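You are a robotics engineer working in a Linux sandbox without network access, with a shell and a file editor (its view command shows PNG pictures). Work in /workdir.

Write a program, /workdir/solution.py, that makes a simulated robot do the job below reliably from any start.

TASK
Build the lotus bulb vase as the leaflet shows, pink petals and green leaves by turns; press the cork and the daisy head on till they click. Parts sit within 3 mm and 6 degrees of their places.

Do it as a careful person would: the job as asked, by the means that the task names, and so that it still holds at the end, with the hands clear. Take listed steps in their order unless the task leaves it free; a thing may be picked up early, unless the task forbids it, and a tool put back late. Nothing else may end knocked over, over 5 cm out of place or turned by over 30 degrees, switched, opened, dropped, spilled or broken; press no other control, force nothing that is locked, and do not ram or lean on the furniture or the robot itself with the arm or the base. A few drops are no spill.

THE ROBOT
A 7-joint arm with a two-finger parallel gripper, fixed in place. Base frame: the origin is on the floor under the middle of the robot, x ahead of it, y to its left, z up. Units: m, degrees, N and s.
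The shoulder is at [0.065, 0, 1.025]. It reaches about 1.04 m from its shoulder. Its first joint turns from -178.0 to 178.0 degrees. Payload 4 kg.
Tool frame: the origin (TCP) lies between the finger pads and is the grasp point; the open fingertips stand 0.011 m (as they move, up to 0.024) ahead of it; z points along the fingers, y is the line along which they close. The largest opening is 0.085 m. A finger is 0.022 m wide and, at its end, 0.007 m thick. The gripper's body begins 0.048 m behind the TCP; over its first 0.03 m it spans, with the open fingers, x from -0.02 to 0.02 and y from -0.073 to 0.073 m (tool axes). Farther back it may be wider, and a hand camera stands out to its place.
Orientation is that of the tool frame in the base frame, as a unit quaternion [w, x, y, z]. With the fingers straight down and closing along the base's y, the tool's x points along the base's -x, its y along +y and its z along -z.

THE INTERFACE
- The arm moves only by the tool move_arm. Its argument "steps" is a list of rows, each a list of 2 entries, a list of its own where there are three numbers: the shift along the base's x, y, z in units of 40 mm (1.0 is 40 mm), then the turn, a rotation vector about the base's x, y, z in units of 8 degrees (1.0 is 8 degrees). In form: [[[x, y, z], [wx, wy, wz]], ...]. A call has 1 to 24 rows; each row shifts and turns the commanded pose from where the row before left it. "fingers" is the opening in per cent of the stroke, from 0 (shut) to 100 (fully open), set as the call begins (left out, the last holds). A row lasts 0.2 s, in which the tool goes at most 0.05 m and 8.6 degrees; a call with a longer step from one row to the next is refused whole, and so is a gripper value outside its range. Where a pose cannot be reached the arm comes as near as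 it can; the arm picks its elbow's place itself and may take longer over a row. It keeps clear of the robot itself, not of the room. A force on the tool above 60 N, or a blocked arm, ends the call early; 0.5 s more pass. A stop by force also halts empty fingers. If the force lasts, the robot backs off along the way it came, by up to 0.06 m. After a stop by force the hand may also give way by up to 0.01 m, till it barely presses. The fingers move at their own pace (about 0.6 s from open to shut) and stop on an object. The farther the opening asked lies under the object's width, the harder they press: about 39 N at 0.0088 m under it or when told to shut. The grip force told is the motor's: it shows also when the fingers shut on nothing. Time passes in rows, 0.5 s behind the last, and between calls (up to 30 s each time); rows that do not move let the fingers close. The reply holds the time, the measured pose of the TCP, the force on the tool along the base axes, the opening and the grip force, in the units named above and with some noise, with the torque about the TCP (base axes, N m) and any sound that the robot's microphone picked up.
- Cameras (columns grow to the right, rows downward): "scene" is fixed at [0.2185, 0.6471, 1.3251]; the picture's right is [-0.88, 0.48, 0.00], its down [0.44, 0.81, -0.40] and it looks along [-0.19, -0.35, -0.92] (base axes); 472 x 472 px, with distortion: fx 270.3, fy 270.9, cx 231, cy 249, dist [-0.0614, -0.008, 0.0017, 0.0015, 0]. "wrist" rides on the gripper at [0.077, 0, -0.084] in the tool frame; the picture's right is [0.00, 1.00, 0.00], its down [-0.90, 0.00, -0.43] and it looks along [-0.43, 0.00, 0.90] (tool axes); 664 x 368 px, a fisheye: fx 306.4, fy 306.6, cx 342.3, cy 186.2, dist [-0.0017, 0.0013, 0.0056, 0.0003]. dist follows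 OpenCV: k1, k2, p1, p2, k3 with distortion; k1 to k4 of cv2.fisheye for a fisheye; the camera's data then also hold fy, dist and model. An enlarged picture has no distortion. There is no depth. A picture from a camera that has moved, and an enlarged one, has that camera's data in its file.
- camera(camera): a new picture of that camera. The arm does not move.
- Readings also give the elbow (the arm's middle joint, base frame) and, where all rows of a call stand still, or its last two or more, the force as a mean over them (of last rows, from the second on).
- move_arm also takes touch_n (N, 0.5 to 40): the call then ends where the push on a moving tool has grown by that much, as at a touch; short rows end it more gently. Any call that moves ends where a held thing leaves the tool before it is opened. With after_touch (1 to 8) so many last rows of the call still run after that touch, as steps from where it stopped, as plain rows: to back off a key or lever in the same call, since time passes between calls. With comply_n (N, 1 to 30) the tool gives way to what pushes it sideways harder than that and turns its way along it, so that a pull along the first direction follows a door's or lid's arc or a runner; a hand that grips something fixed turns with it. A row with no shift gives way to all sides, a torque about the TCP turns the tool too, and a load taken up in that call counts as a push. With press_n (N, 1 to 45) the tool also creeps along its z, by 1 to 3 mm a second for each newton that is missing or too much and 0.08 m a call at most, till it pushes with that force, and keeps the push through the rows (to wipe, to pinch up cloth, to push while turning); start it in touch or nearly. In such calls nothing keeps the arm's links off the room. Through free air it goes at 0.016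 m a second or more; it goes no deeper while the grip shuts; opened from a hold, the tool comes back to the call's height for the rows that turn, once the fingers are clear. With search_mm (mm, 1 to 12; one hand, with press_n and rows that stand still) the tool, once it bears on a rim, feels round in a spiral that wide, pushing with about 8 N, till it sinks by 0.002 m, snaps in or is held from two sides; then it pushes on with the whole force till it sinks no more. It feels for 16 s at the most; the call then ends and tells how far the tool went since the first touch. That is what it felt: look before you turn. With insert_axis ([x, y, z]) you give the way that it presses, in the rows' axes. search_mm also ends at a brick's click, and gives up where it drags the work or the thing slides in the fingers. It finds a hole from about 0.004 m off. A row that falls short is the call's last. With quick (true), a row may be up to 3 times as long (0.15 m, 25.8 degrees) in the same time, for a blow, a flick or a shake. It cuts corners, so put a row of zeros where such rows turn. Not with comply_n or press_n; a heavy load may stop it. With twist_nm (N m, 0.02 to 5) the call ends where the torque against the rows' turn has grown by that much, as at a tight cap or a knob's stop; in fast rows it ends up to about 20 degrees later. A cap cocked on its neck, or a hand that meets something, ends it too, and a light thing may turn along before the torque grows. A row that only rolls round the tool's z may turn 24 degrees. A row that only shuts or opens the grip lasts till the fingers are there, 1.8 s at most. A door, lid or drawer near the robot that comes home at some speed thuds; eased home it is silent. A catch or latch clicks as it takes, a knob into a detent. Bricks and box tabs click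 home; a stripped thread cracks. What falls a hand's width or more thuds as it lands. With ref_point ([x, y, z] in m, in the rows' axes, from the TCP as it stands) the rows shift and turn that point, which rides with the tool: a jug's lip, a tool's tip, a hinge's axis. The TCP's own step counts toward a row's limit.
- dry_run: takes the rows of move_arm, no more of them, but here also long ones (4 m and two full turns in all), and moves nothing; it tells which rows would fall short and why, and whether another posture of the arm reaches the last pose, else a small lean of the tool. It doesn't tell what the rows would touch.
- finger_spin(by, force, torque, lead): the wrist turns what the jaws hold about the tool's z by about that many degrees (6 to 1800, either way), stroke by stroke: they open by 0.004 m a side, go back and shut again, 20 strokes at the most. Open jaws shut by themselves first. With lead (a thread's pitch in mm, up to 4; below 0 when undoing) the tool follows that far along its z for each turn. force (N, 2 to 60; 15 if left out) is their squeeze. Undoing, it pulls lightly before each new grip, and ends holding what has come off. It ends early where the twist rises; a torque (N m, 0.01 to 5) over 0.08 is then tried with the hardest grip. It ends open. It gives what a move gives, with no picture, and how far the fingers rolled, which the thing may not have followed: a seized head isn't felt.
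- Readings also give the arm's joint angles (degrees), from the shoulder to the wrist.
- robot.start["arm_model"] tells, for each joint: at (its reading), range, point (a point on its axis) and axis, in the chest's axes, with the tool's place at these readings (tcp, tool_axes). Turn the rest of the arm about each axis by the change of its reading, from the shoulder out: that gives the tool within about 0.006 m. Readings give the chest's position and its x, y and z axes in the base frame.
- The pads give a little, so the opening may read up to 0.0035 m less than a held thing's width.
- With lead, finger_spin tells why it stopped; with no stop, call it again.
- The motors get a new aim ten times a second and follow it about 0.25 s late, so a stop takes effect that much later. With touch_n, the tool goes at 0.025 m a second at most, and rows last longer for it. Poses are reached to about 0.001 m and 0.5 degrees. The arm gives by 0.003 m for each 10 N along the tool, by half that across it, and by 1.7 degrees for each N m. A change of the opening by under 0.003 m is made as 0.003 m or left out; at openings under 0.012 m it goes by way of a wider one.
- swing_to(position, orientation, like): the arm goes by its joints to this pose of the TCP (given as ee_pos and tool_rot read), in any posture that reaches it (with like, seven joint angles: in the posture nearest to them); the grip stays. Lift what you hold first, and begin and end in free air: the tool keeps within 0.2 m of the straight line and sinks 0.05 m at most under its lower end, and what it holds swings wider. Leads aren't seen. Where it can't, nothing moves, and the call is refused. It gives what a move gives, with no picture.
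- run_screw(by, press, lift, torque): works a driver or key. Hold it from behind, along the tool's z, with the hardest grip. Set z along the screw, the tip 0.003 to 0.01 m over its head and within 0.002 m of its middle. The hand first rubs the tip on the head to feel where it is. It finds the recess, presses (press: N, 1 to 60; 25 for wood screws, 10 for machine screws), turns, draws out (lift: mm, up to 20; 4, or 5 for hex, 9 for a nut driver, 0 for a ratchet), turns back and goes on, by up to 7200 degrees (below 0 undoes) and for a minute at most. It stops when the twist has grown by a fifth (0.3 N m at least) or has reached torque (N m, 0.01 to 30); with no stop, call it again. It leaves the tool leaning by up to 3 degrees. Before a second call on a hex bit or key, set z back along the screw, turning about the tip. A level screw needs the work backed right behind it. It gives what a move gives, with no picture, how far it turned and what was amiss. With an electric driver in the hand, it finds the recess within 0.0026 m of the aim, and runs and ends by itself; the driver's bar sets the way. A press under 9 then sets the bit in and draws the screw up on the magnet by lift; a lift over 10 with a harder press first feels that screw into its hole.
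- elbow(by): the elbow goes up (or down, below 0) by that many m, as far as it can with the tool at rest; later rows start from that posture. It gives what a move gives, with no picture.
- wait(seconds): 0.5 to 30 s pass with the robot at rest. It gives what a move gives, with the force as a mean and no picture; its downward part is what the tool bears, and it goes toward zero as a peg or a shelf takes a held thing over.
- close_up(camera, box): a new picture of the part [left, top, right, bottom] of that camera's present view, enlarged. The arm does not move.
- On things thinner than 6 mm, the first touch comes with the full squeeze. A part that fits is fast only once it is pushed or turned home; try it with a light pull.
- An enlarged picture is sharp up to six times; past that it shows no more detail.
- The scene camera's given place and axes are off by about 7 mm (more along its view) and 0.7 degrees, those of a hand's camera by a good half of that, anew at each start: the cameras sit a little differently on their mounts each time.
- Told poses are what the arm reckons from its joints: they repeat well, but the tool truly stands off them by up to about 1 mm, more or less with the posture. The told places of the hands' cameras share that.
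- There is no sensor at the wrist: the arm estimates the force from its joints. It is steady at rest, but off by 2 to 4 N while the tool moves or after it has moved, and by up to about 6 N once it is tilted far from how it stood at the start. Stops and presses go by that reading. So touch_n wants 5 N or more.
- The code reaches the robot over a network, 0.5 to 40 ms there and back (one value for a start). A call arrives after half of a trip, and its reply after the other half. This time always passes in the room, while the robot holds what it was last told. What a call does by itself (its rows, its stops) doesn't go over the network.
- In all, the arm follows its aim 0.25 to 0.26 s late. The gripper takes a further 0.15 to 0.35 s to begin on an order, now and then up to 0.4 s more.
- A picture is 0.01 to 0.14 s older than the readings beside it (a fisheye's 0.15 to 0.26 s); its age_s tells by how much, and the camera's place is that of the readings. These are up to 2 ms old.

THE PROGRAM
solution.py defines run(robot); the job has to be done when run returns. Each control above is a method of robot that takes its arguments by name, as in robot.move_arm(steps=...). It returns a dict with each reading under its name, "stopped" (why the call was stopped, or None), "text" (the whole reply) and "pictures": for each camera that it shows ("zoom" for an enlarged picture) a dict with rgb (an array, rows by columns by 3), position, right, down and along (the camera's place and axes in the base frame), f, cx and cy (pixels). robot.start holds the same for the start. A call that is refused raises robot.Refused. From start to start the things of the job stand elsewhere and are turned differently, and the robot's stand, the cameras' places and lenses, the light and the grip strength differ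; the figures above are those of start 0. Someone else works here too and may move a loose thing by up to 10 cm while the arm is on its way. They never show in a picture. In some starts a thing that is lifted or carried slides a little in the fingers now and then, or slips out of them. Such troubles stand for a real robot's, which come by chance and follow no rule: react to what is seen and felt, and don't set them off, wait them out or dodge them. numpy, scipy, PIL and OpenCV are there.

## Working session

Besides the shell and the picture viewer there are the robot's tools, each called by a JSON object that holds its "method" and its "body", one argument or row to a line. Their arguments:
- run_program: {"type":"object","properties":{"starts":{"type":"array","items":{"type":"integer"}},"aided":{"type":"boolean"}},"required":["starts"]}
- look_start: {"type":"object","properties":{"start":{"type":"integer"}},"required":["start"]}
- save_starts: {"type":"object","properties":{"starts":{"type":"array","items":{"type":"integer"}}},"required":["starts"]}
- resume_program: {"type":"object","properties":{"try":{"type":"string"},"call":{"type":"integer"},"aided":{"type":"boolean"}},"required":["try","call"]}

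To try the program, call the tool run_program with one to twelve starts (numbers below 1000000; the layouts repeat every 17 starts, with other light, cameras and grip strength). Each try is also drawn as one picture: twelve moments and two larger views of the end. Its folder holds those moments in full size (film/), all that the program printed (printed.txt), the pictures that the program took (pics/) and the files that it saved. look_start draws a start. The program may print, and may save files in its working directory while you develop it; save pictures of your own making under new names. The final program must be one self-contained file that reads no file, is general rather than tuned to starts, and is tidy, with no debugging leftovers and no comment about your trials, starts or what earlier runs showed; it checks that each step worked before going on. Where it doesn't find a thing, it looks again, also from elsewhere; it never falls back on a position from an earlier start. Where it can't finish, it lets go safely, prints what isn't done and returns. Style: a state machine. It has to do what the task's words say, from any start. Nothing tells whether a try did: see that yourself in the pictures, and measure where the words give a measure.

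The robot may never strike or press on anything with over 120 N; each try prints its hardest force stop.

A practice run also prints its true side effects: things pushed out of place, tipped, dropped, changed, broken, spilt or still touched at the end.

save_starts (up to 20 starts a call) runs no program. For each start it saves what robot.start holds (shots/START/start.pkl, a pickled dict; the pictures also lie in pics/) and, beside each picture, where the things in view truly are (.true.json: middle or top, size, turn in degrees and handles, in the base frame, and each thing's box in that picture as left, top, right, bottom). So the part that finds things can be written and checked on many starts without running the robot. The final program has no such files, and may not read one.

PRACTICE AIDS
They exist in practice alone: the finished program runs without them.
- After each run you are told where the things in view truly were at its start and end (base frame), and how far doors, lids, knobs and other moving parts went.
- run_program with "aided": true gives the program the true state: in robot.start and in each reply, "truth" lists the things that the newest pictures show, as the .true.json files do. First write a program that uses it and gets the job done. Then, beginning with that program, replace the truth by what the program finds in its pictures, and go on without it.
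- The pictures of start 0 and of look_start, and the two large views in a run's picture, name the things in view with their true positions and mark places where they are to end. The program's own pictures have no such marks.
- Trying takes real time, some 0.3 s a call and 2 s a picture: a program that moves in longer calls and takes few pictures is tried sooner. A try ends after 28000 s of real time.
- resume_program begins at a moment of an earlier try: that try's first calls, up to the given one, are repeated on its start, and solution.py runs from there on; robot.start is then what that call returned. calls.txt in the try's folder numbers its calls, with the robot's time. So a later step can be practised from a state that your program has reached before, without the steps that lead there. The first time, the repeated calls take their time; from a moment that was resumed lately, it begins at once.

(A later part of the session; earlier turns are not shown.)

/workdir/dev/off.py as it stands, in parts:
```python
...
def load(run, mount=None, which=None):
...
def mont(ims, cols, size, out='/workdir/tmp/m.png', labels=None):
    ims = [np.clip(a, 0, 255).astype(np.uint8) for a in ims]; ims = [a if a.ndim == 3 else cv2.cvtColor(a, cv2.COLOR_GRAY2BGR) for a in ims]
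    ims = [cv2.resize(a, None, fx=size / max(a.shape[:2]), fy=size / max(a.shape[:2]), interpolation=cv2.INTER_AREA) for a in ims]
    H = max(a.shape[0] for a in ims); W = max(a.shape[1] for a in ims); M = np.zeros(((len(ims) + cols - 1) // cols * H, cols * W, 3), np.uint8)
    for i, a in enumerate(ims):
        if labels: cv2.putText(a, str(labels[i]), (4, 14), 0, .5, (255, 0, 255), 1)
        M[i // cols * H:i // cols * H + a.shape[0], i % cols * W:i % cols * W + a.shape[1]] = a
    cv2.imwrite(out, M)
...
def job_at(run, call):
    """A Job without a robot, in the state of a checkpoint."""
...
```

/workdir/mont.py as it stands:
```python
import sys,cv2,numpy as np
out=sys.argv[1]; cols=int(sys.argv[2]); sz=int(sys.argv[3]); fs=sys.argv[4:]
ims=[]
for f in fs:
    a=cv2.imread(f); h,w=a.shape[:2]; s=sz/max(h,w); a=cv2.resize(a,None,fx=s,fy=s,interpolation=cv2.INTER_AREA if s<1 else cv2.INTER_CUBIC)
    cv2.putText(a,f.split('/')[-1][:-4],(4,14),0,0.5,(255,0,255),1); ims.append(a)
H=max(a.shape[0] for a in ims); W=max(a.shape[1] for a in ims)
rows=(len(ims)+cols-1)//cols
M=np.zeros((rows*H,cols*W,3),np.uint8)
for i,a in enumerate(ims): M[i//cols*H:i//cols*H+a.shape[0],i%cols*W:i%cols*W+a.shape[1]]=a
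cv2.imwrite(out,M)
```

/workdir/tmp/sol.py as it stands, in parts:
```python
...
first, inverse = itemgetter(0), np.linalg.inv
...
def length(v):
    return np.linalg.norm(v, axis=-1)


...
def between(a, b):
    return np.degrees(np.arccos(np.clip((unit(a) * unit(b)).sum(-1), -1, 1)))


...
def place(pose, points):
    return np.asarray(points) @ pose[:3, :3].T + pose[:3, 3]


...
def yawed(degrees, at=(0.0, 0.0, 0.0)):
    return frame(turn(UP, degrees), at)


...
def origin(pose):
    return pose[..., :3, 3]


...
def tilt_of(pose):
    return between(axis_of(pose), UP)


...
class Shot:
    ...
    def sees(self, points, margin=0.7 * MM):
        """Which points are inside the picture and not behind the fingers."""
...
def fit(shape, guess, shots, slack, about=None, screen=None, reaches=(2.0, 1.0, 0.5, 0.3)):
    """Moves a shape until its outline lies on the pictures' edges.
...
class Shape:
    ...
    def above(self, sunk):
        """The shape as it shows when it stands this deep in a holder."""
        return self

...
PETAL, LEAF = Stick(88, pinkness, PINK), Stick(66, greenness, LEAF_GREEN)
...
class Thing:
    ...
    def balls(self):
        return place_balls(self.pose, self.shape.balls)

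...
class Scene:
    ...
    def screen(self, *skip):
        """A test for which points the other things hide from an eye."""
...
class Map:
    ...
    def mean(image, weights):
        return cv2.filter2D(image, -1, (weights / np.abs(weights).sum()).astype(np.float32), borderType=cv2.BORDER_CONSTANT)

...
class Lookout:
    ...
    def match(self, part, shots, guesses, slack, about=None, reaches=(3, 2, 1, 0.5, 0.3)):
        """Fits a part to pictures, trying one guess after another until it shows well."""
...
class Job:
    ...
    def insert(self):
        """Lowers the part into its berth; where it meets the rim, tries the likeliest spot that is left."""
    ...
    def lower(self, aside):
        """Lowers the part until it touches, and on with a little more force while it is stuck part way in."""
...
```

{"method": "resume_program", "body": {
  "try": "040_start52",
  "call": 619
}}

```text
start 52: the program ran to its end; ended at 1120 s after 25 calls; force stops 0; side effects: lotus petal7 is still touched; picture: runs/041_start52/film.png
truly, at the start (base frame, m): slotted lotus disc middle [0.377, 0.407, 0.774], turned -42.0 degrees; pink craft stick petal middle [0.093, 0.596, 0.812], turned 38.0 degrees; green craft stick leaf middle [0.154, 0.519, 0.801], turned 38.0 degrees; pink craft stick petal middle [0.187, 0.606, 0.812], turned 38.0 degrees; green craft stick leaf middle [0.123, 0.558, 0.801], turned 38.0 degrees; pink craft stick petal middle [0.186, 0.478, 0.812], turned 38.0 degrees; green craft stick leaf middle [0.155, 0.647, 0.801], turned 38.0 degrees; pink craft stick petal middle [0.249, 0.528, 0.812], turned 38.0 degrees; green craft stick leaf middle [0.216, 0.568, 0.801], turned 38.0 degrees; large pearl ring middle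 [0.421, 0.232, 0.779], turned -47.0 degrees; dabbed bulb middle [0.501, 0.3, 0.825], turned -47.0 degrees; small pearl ring middle [0.469, 0.181, 0.778], turned -47.0 degrees; flower stem middle [0.56, 0.26, 0.807], turned -47.0 degrees; cork middle [0.598, 0.361, 0.771], turned 75.0 degrees; daisy head middle [0.546, 0.157, 0.779], turned -47.0 degrees; trimmings board middle [0.498, 0.216, 0.77], turned -47.0 degrees
truly, at the end (base frame, m): slotted lotus disc middle [0.379, 0.407, 0.774], turned -42.0 degrees; pink craft stick petal middle [0.421, 0.453, 0.807], turned -42.0 degrees; green craft stick leaf middle [0.123, 0.558, 0.801], turned 38.0 degrees; pink craft stick petal middle [0.332, 0.449, 0.807], turned 48.0 degrees; pink craft stick petal middle [0.337, 0.36, 0.807], turned 138.0 degrees; green craft stick leaf middle [0.323, 0.404, 0.798], turned 93.0 degrees; dabbed bulb middle [0.379, 0.407, 0.833], turned -22.0 degrees; cork middle [0.379, 0.407, 0.889], turned -94.0 degrees; daisy head middle [0.546, 0.157, 0.779], turned -47.0 degrees; petal board middle [0.17, 0.563, 0.769], turned -52.0 degrees; trimmings board middle [0.498, 0.216, 0.77], turned -47.0 degrees; lotus leaflet middle [0.491, 0.681, 0.893], turned -52.0 degrees
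start [-0.4  0.2  7. ] F [1.1 1.5 0.7] rot [0.  0.2 0.1]
down [-0.4  0.1  6.9] F [0.8 0.9 3.1] rot [-0.1  0.2  0.1]
down [-0.3  0.1  6.8] F [0.4 1.7 5.5] rot [-0.1  0.1  0.2]
down [-0.3  0.1  6.5] F [0.1 1.3 7.5] rot [-0.2  0.1  0.1]
down [-0.3  0.2  6.3] F [0.1 1.4 7.4] rot [-0.2  0.1  0.1]
[0, 1, 0] [-0.3  1.6  2.3] F [0.4 1.5 0.8] rot [0.  0.2 0.2]
[0, 1, 0] [-0.4  1.7  2.2] F [0.6 1.7 0.8] rot [0.  0.2 0.2]
[0, -1, 0] [-0.4  1.7  1.6] F [-0.3  1.6  1.4] rot [0.  0.2 0.2]
[0, -1, 0] [-0.4  1.5  1.4] F [0.3 4.2 1.4] rot [0.2 0.1 0.2]
[0, -1, 0] [-0.5  1.5  1.2] F [-0.5  6.1  2.8] rot [0.4 0.2 0.2]
[0, -1, 0] [-0.8 -0.3  0.6] F [0.2 5.2 2. ] rot [0.3 0.2 0.2]
Not done: leaf, leaf, leaf, leaf, stem, daisy.
calls 611 shots 78 cpu 2
```

```bash
cd /workdir && ls runs/041_start52/*jam*; python3 mont.py tmp/m.png 3 640 runs/041_start52/*jam*.jpg
```

```text
runs/041_start52/o076_jam.jpg
runs/041_start52/o077_jam.jpg
runs/041_start52/o078_jam.jpg
```

View /workdir/tmp/m.png

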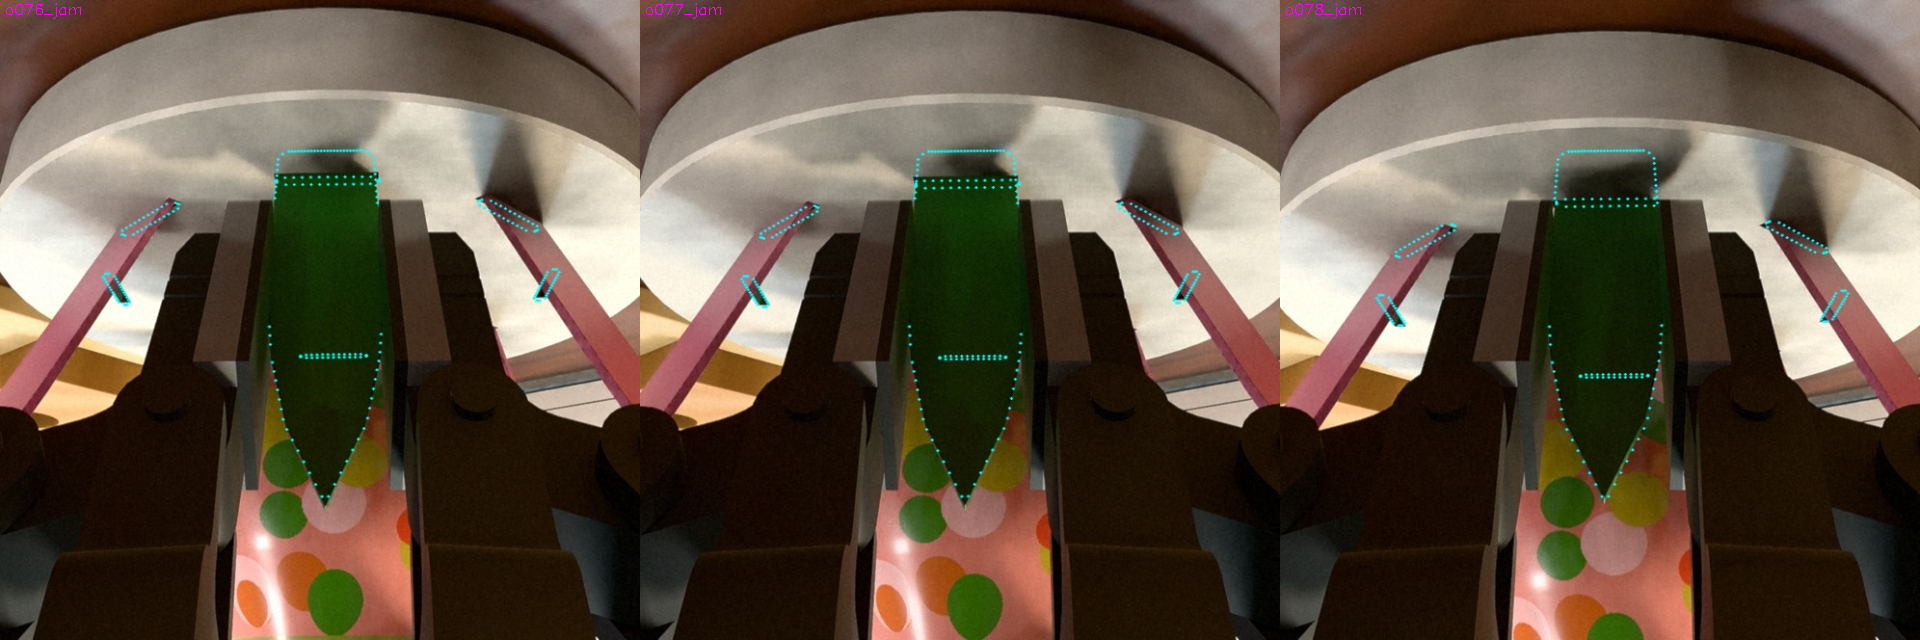

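```bash
cd /workdir && cat > tmp/tw.py <<'E'
import sys; sys.path.insert(0,'dev')
from off import *
import re
for run in sorted(glob.glob('runs/037_start5[17]')+glob.glob('runs/040_*')):
    out=[]
    for f in sorted(glob.glob(run+'/held*.pkl')):
        n=int(f[-7:-4]); name,held,got=pickle.load(open(f,'rb'))
        if name not in('petal','leaf'): continue
        sh=PETAL if name=='petal' else LEAF; S=load(run,which=[n-1,n]); s=S[n]; s.echoes=[S[n-1].image]; r=[]
        def tw(p): return between((inverse(s.hand)@p)[:3,1],[0,1,0])-90
        for slack in (3,12):
            p,sup=fit(sh,s.hand@held,[s],(2,.4,.15,1,3,slack),s.hand,None,(3,2,1,.5,.3)); r.append('%.1f/%.0f'%(tw(p),100*sup))
        sup,p=max((fit(sh,s.hand@held@yawed(a),[s],(2,.4,.15,1,3,8),s.hand,None,(3,2,1,.5,.3))[::-1] for a in (0,-4,4,-8,8)),key=first); r.append('%.1f/%.0f'%(tw(p),100*sup))
        out.append('%s%d '%(name[0],n)+' '.join(r))
    print(run[5:],' | '.join(out))
E
python3 tmp/tw.py
```

```text
037_start51 p45 -0.1/77 -0.1/80 -0.2/81 | p51 -0.1/83 -0.1/82 -0.1/87 | p57 0.7/77 0.9/76 1.1/78 | p63 0.6/89 0.6/89 0.0/93 | l69 0.1/91 -0.0/92 1.6/95 | l75 -0.7/86 -0.7/86 -0.7/91 | l81 -0.1/90 -0.1/90 0.1/95 | l87 -0.1/91 -0.1/91 -0.1/91
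037_start57 p71 0.0/85 0.1/86 -0.0/87 | p77 0.1/82 0.1/80 -0.0/87 | p83 0.7/81 0.7/77 1.0/81 | p89 -0.1/91 -0.2/91 -0.2/91 | l95 0.1/88 0.1/89 1.0/89 | l101 -0.5/91 -0.6/92 0.2/93 | l107 0.1/78 0.1/78 -0.8/78 | l113 -0.0/92 0.1/92 0.1/92
040_start52 p48 -0.4/83 -0.5/82 -0.5/83 | p54 -0.0/85 -0.1/84 -0.1/86 | p60 0.1/64 5.2/85 5.3/87 | p63 1.2/68 5.1/85 5.3/87 | p66 1.5/60 5.3/80 5.4/81 | p72 0.0/72 0.1/76 0.1/75 | l78 0.4/96 0.5/96 -0.6/96 | l81 0.8/86 0.8/88 0.8/88 | l87 0.3/92 0.3/94 0.3/92 | l93 0.1/92 0.1/94 0.1/94 | l99 0.4/87 0.4/87 0.4/90
040_start55 p46 0.9/80 3.5/86 3.5/89 | p52 -0.6/60 -5.0/79 -5.1/80 | p58 -0.4/82 -0.4/81 -0.0/82 | p64 0.3/46 0.5/46 -3.4/49 | l70 0.4/89 0.3/86 -0.4/95 | l76 0.5/88 0.4/90 0.4/91 | l82 0.4/89 0.4/92 0.4/92 | l88 -0.1/52 -0.1/52 0.0/57
040_start58 p56 2.3/88 2.6/88 2.6/88 | p62 -0.0/85 -0.0/87 0.0/88 | p68 -0.1/80 -0.1/78 0.2/81 | p74 0.5/83 0.5/86 0.5/84 | l80 0.3/94 0.2/94 0.2/94 | l86 -0.1/92 -0.1/92 -0.1/92 | l92 0.0/36 0.0/37 7.9/39 | l101 0.3/15 -0.8/26 -2.0/16 | l104 -0.3/0 -0.3/0 -0.3/0 | l106 -0.3/0 -0.3/0 -0.3/0
040_start59 p48 0.8/88 0.9/88 1.0/91 | p54 0.2/75 0.2/75 0.1/77 | p74 0.4/81 0.4/82 0.4/82 | p78 0.6/27 0.7/28 -7.3/27 | p87 0.2/83 0.2/82 0.3/85 | l93 -0.8/60 -0.9/70 1.3/93 | l99 -0.4/86 -0.9/91 -3.0/94 | l105 0.5/88 0.6/89 0.6/89 | l111 0.2/79 -0.0/87 -0.5/90
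040_start70 p48 -0.1/49 -7.3/76 -7.3/79 | p51 -0.5/62 -8.1/87 -8.1/87 | p54 -1.2/62 -8.9/85 -8.9/85
040_start71 p234 -0.3/81 -0.3/81 -0.6/87 | p240 0.1/66 4.9/87 4.7/86 | p246 0.0/67 0.0/67 0.3/73 | p252 -0.0/85 -0.0/85 0.0/85 | l258 0.1/90 0.0/90 0.1/90 | l264 0.2/91 0.3/91 0.3/92 | l270 0.3/78 0.2/72 -0.8/82 | l276 0.3/89 0.3/89 0.3/89
```

```bash
cd /workdir && python3 - <<'E'
import numpy as np
# true end positions (rounded to mm) from the runs above: disc, petals, leaves
D=[((.407,.462),[(.367,.414),(.359,.502),(.456,.422),(.448,.51)],[(.349,.456),(.465,.468),(.402,.52),(.413,.404)]),
((.461,.296),[(.508,.338),(.419,.343),(.502,.249),(.413,.255)],[(.456,.238),(.402,.3),(.519,.292),(.465,.354)]),
((.376,.406),[(.419,.453),(.423,.364),(.33,.449),(.335,.359)],[(.373,.465),(.318,.404),(.38,.348),(.435,.41)]),
((.546,.315),[(.587,.363),(.594,.274),(.498,.356),(.505,.268)],[(.542,.374),(.488,.311),(.604,.32),(.551,.257)]),
((.421,.47),[(.464,.424),(.375,.426),(.377,.515),(.466,.513)],[(.423,.528),(.362,.472),(.419,.411),(.479,.468)]),
((.431,.393),[(.387,.347),(.475,.438),(.476,.349),(.386,.437)],[(.489,.394),(.43,.451),(.373,.391),(.432,.334)])]
rp=np.mean([np.linalg.norm(np.array(p)-np.mean(p,0),axis=1) for d,p,l in D])*1000; rl=np.mean([np.linalg.norm(np.array(l)-np.mean(l,0),axis=1) for d,p,l in D])*1000
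print(rp,rl,'lean from difference',np.degrees(np.arcsin((rp-rl)/11)),'from mouth',np.degrees(np.arcsin((rp-50.2)/29.7)),np.degrees(np.arcsin((rl-50.2)/18.7)))
E
cat > tmp/sl.py <<'E'
import sys; sys.path.insert(0,'dev')
from off import *
# lean of seated sticks from many views (shots taken while later parts were fitted)
run='runs/037_start57'; job=job_at(run,600); S=load(run); sc=job.scene
late=[s for n,s in S.items() if n>=118 and not s.fisheye]
for p in sc.parts[4:12]:
    shots=[s for s in late if s.sees(place(p.pose,p.shape.balls[:,:3])).mean()>.7]
    pose,sup=fit(p.shape.above(15),p.pose,shots,(2,2,2,8,3,3),None,sc.screen(p),(3,2,1,.7,.5)) if shots else (p.pose,0)
    print(p.name,len(shots),'%.1f -> %.1f'%(tilt_of(p.pose),tilt_of(pose)),'%.2f'%sup, 'foot r %.1f z %.1f'%(1000*length((origin(pose)-origin(sc.disc.pose))[:2]),1000*(pose[2,3]-sc.disc.pose[2,3])))
E
python3 tmp/sl.py; head -c 900 shots/0/pics/000_scene.true.json; ls shots/0/pics start0/pics
```

```text
62.95650337695377 58.41734891760257 lean from difference 24.371438222853303 from mouth 25.43658796776234 26.067545559562404
petal 7 23.9 -> 23.4 0.69 foot r 45.5 z -13.4
petal 11 24.1 -> 26.9 0.75 foot r 43.2 z -13.7
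petal 6 24.4 -> 26.1 0.74 foot r 42.6 z -14.7
petal 10 22.9 -> 27.0 0.70 foot r 42.9 z -13.3
leaf 10 23.9 -> 26.6 0.71 foot r 43.4 z -13.5
leaf 8 24.0 -> 26.5 0.87 foot r 43.2 z -14.1
leaf 4 23.8 -> 24.0 0.86 foot r 44.2 z -14.7
leaf 8 24.1 -> 26.3 0.82 foot r 43.1 z -14.3
{"time_s": 0.0, "things": [{"name": "slotted lotus disc", "centre": [0.407, 0.462, 0.774], "size": [0.15, 0.15, 0.028], "yaw": 140.0, "tilt": 0, "foot_top_z": [0.76, 0.788], "box": [66, 286, 144, 364]}, {"name": "pink craft stick petal", "centre": [0.111, 0.598, 0.812], "size": [0.018, 0.002, 0.088], "yaw": 48.0, "tilt": 3, "foot_top_z": [0.768, 0.856]}, {"name": "green craft stick leaf", "centre": [0.184, 0.532, 0.801], "size": [0.018, 0.002, 0.066], "yaw": 48.0, "tilt": 0, "foot_top_z": [0.768, 0.834]}, {"name": "green craft stick leaf", "centre": [0.147, 0.566, 0.801], "size": [0.018, 0.002, 0.066], "yaw": 48.0, "tilt": 0, "foot_top_z": [0.768, 0.834]}, {"name": "pink craft stick petal", "centre": [0.222, 0.498, 0.812], "size": [0.018, 0.002, 0.088], "yaw": 48.0, "tilt": 3, "foot_top_z": [0.768, 0.856], "box": [188, 283, 197, 300]}, {"name": "green craft stick leaf", "centre": [0.163,shots/0/pics:
000_scene.json
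000_scene.png
000_scene.true.json
000_wrist.json
000_wrist.png
000_wrist.true.json

start0/pics:
000_scene.json
000_scene.png
000_wrist.json
000_wrist.png
```

```bash
cd /workdir; grep -E 'study cork|confirm cork' runs/040_start71/log.txt | sed -n '1,6p;26,34p' | cut -c1-150;  grep -E 'study cork True|confirm cork' runs/040_start71/log.txt | cut -c1-150; ls runs/040_start71/o0{3,4}*cork*.jpg | tr '\n' ' '; grep 'study cork True' runs/040_start57/log.txt runs/037_start57/log.txt 2>/dev/null| cut -c1-170
```

```text
   confirm cork True 0.83/0.93 [646.1 -47.5 779.2] tilt 0.0 moved [ 0.6 -0.3 -0. ] shot 36
   study cork False 0.41/0.16 [638.7  52.9 780.8] axis az 95 tilt 63.7 x tilt 153.7 sunk 6.5 from [627. 119. 779.] shots [37, 38, 39] cpu 41
   study cork True 0.57/0.34 [639.7  58.9 788.5] axis az 157 tilt 177.8 x tilt 88.0 sunk -1.9 from [640.  58. 786.] shots [41, 42, 43] cpu 43
   confirm cork True 0.50/0.32 [647.6  48.9 781.2] tilt 67.0 moved [  7.9 -10.   -5. ] shot 44
   confirm cork True 0.13/0.00 [638.7  63.3 786.2] tilt 0.0 moved [-9.  14.4  5. ] shot 45
   confirm cork True 0.37/0.10 [640.6  60.9 787.5] tilt 67.0 moved [ 1.9 -2.4  1.3] shot 46
   study cork False 0.29/0.15 [662.1 175.7 791.7] axis az 60 tilt 65.1 x tilt 155.0 sunk 1.2 from [659. 163. 781.] shots [135, 136, 137] cpu 141
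   study cork False 0.01/0.07 [ 397.4 -175.8  774.3] axis az -33 tilt 66.9 x tilt 156.9 sunk -1.3 from [ 397. -178.  773.] shots [147, 148, 149] cpu 1
   study cork False 0.22/0.17 [757.   51.7 782.1] axis az 42 tilt 85.6 x tilt 175.6 sunk 11.6 from [755.  53. 782.] shots [153, 154, 155] cpu 149
   study cork False 0.33/0.16 [315.3 400.1 779.6] axis az 41 tilt 64.3 x tilt 154.3 sunk 11.3 from [327. 390. 792.] shots [157, 158, 159] cpu 154
   study cork False 0.31/0.10 [312.3 429.8 788.9] axis az 126 tilt 87.3 x tilt 177.3 sunk 2.8 from [353. 388. 791.] shots [161, 162, 163] cpu 159
   study cork False 0.31/0.28 [305.2 418.2 782.1] axis az -140 tilt 89.1 x tilt 179.1 sunk 9.6 from [350. 417. 792.] shots [164, 165, 166] cpu 163
   study cork False 0.26/0.10 [348.1 363.2 787.5] axis az -140 tilt 96.7 x tilt 173.3 sunk 4.0 from [348. 364. 792.] shots [170, 171, 172] cpu 168
   study cork False 0.25/0.14 [387.8 355.4 788. ] axis az 130 tilt 65.9 x tilt 155.8 sunk 2.9 from [392. 364. 779.] shots [173, 174, 175] cpu 170
   study cork False 0.44/0.17 [283.3 440.9 780.6] axis az -145 tilt 101.3 x tilt 168.7 sunk 11.9 from [284. 441. 782.] shots [179, 180, 181] cpu 178
   confirm cork True 0.83/0.93 [646.1 -47.5 779.2] tilt 0.0 moved [ 0.6 -0.3 -0. ] shot 36
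   study cork True 0.57/0.34 [639.7  58.9 788.5] axis az 157 tilt 177.8 x tilt 88.0 sunk -1.9 from [640.  58. 786.] shots [41, 42, 43] cpu 43
   confirm cork True 0.50/0.32 [647.6  48.9 781.2] tilt 67.0 moved [  7.9 -10.   -5. ] shot 44
   confirm cork True 0.13/0.00 [638.7  63.3 786.2] tilt 0.0 moved [-9.  14.4  5. ] shot 45
   confirm cork True 0.37/0.10 [640.6  60.9 787.5] tilt 67.0 moved [ 1.9 -2.4  1.3] shot 46
   confirm cork True 0.61/0.36 [641.8  60.7 787.5] tilt 67.0 moved [ 1.2 -0.2  0. ] shot 47
   study cork True 0.57/0.28 [647.6  69.  788.8] axis az 178 tilt 174.0 x tilt 84.0 sunk -1.4 from [642.  61. 787.] shots [121, 122, 123] cpu 118
   confirm cork True 0.50/0.30 [646.8  70.5 781.7] tilt 89.9 moved [-0.7  1.5 -7.1] shot 124
   confirm cork True 0.43/0.18 [644.1  73.5 781.1] tilt 66.9 moved [-2.7  3.  -0.6] shot 125
   confirm cork True 0.41/0.15 [646.9  70.9 786.2] tilt 0.0 moved [ 2.8 -2.6  5.1] shot 126
   confirm cork True 0.58/0.27 [646.7  70.5 781.7] tilt 90.1 moved [-0.2 -0.3 -4.5] shot 127
   study cork True 0.62/0.33 [646.1  71.3 784.4] axis az -53 tilt 51.5 x tilt 141.5 sunk 2.1 from [647.  71. 782.] shots [222, 223, 224] cpu 225
   confirm cork True 0.58/0.41 [646.9  70.7 784.4] tilt 51.3 moved [ 0.8 -0.5  0. ] shot 225
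runs/040_start71/o036_c_cork.jpg runs/040_start71/o037_s_cork.jpg runs/040_start71/o038_s_cork.jpg runs/040_start71/o039_s_cork.jpg runs/040_start71/o041_s_cork.jpg runs/040_start71/o042_s_cork.jpg runs/040_start71/o043_s_cork.jpg runs/040_start71/o044_c_cork.jpg runs/040_start71/o045_c_cork.jpg runs/040_start71/o046_c_cork.jpg runs/040_start71/o047_c_cork.jpg runs/040_start71/o048_s_cork.jpg runs/040_start71/o049_s_cork.jpg runs/037_start57/log.txt:   study cork True 0.70/0.76 [761.1 135.9 779.6] axis az 153 tilt 0.1 x tilt 89.9 sunk -0.4 from [761. 136. 779.] shots [59, 60, 61] cpu 70
```

```bash
cd /workdir && python3 - <<'E'
import sys; sys.path.insert(0,'dev')
from off import *
fs=['runs/040_start71/o%03d_%s_cork.jpg'%a for a in ((41,'s'),(42,'s'),(43,'s'),(44,'c'),(222,'s'),(223,'s'),(224,'s'),(225,'c'))]+['runs/037_start57/o%03d_s_cork.jpg'%n for n in (59,60)]
ims=[cv2.imread(f) for f in fs]
mont([im[170:500,170:500] if '_s_' in f else im for f,im in zip(fs,ims)],5,340)
E
```

```text
(no output)
```

View /workdir/tmp/m.png

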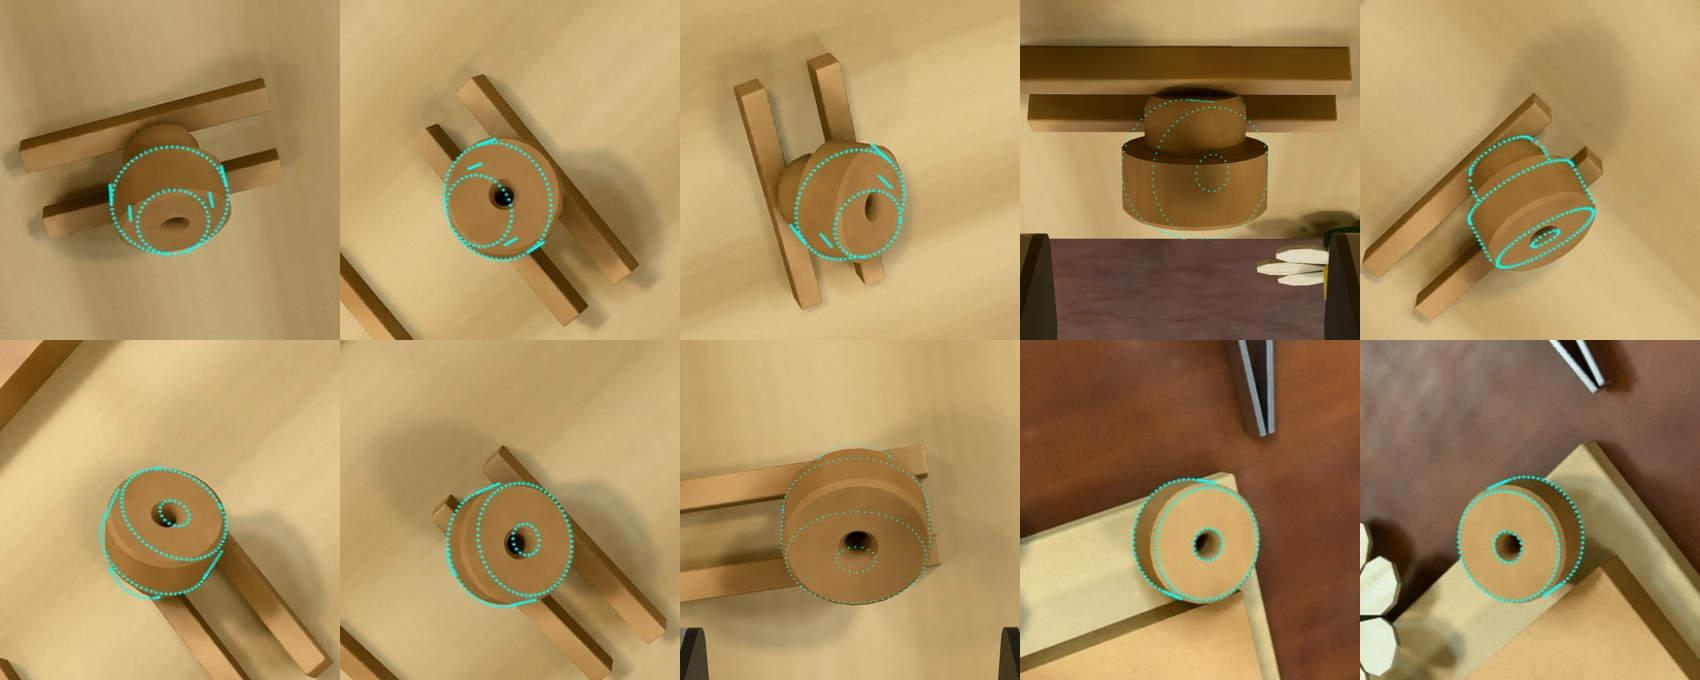

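```bash
cd /workdir && cat > tmp/st.py <<'E'
import re,glob,collections,sys
D=collections.defaultdict(list)
for f in glob.glob('runs/03[5-9]*/log.txt')+glob.glob('runs/04*/log.txt'):
    st=''
    for l in open(f):
        if l[:1].isupper(): st=l.split()[0]
        m=re.match(r' +(confirm|study|measure) ([a-z ]+?) (True |False )?(-?\d\.\d\d)/(\d\.\d\d)',l)
        if m: D[(m[1] if m[1]!='measure' else st.lower(),m[2])].append((float(m[4])+.5*float(m[5]),float(m[4]),float(m[5])))
for k in sorted(D):
    v=sorted(D[k]); 
    if k[0]=='study': v=[x for x in v if x[0]>.5]
    print(k[0],k[1],len(v),'median %.2f'%v[len(v)//2][0] if v else '',' '.join('%.2f/%.2f'%x[1:] for x in sorted(set(x for x in v if x[0]>.3))[:7]))
E
python3 tmp/st.py
```

```text
carry bulb 92 median 1.01 0.00/0.61 0.03/0.56 -0.00/0.64 0.02/0.60 0.03/0.59 0.02/0.62 0.03/0.62
carry cork 30 median 1.11 0.60/0.52 0.67/0.44 0.57/0.78 0.71/0.57 0.60/0.82 0.55/0.94 0.58/0.88
carry daisy 14 median 0.94 0.28/0.37 0.26/0.43 0.30/0.35 0.29/0.40 0.32/0.42 0.33/0.41 0.41/0.40
carry large ring 16 median 1.11 0.65/0.74 0.67/0.78 0.69/0.75 0.68/0.80 0.67/0.83 0.65/0.88 0.68/0.84
carry leaf 52 median 1.29 0.55/0.84 0.63/0.68 0.59/0.77 0.54/0.88 0.68/0.61 0.60/1.00 0.71/0.80
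carry petal 74 median 1.27 0.36/0.83 0.65/0.60 0.72/0.47 0.63/0.70 0.71/0.57 0.74/0.51 0.69/0.62
carry small ring 14 median 1.21 0.66/0.68 0.70/0.72 0.69/0.76 0.68/0.88 0.66/0.93 0.69/0.95 0.75/0.89
carry stem 29 median 1.17 0.53/0.79 0.53/0.81 0.60/0.80 0.63/0.81 0.65/0.79 0.75/0.66 0.72/0.73
check bulb 36 median 1.08 0.75/0.42 0.57/0.83 0.77/0.47 0.63/0.77 0.73/0.58 0.73/0.59 0.80/0.45
check cork 32 median 1.24 0.63/0.48 0.66/0.81 0.67/0.85 0.70/0.79 0.68/0.87 0.69/0.89 0.68/0.94
check daisy 8 median 1.23 0.53/0.41 0.67/0.23 0.79/0.76 0.79/0.77 0.85/0.77 0.88/0.78 0.88/0.79
check large ring 16 median 1.31 0.83/0.88 0.81/0.94 0.84/0.88 0.84/0.89 0.85/0.88 0.85/0.89 0.86/0.89
check leaf 32 median 1.29 0.57/0.76 0.60/0.80 0.58/0.85 0.60/0.81 0.62/0.88 0.67/0.84 0.72/0.91
check petal 39 median 1.24 0.30/0.66 0.38/0.70 0.40/0.68 0.63/0.81 0.75/0.64 0.72/0.72 0.76/0.65
check small ring 14 median 0.99 0.45/0.66 0.56/0.58 0.45/0.83 0.46/0.90 0.54/0.83 0.63/0.66 0.56/0.83
check stem 8 median 1.11 0.63/0.76 0.66/0.79 0.67/0.82 0.71/0.80 0.72/0.81 0.77/0.82 0.83/0.79
confirm bulb 20 median 1.17 0.42/0.15 0.64/0.32 0.78/0.62 0.80/0.60 0.79/0.63 0.79/0.67 0.81/0.65
confirm cork 25 median 0.99 0.27/0.12 0.37/0.10 0.41/0.15 0.43/0.18 0.50/0.30 0.50/0.32 0.58/0.27
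confirm daisy 8 median 1.31 0.84/0.47 0.86/0.52 0.82/0.76 0.81/0.79 0.84/0.94 0.92/0.79 0.93/0.85
confirm large ring 16 median 1.28 0.80/0.85 0.84/0.85 0.81/0.91 0.80/0.95 0.83/0.89 0.84/0.87 0.85/0.85
confirm leaf 46 median 1.45 0.82/0.48 0.69/0.75 0.83/0.49 0.76/0.71 0.76/0.80 0.79/0.80 0.92/0.55
confirm petal 67 median 1.34 0.42/0.40 0.51/0.34 0.61/0.19 0.66/0.31 0.72/0.36 0.62/0.58 0.73/0.56
confirm small ring 15 median 1.14 0.70/0.61 0.77/0.62 0.78/0.65 0.78/0.66 0.79/0.66 0.80/0.66 0.79/0.69
confirm stem 9 median 1.18 0.72/0.79 0.75/0.81 0.76/0.80 0.77/0.78 0.80/0.75 0.77/0.83 0.78/0.81
study bulb 13 median 1.04 0.76/0.51 0.76/0.52 0.77/0.51 0.75/0.56 0.76/0.54 0.76/0.56 0.76/0.57
study cork 19 median 1.17 0.44/0.17 0.50/0.26 0.57/0.28 0.57/0.34 0.62/0.33 0.70/0.76 0.84/0.62
study daisy 4 median 1.21 0.84/0.58 0.84/0.65 0.85/0.73 0.87/0.74
study leaf 12 median 1.22 0.74/0.53 0.75/0.55 0.78/0.69 0.84/0.76 0.97/0.50 0.99/0.48 0.95/0.62
study petal 36 median 1.25 0.62/0.23 0.81/0.41 0.83/0.43 0.86/0.47 0.88/0.49 0.91/0.44 0.95/0.47
study small ring 3 median 0.78 0.45/0.66 0.78/0.61
```

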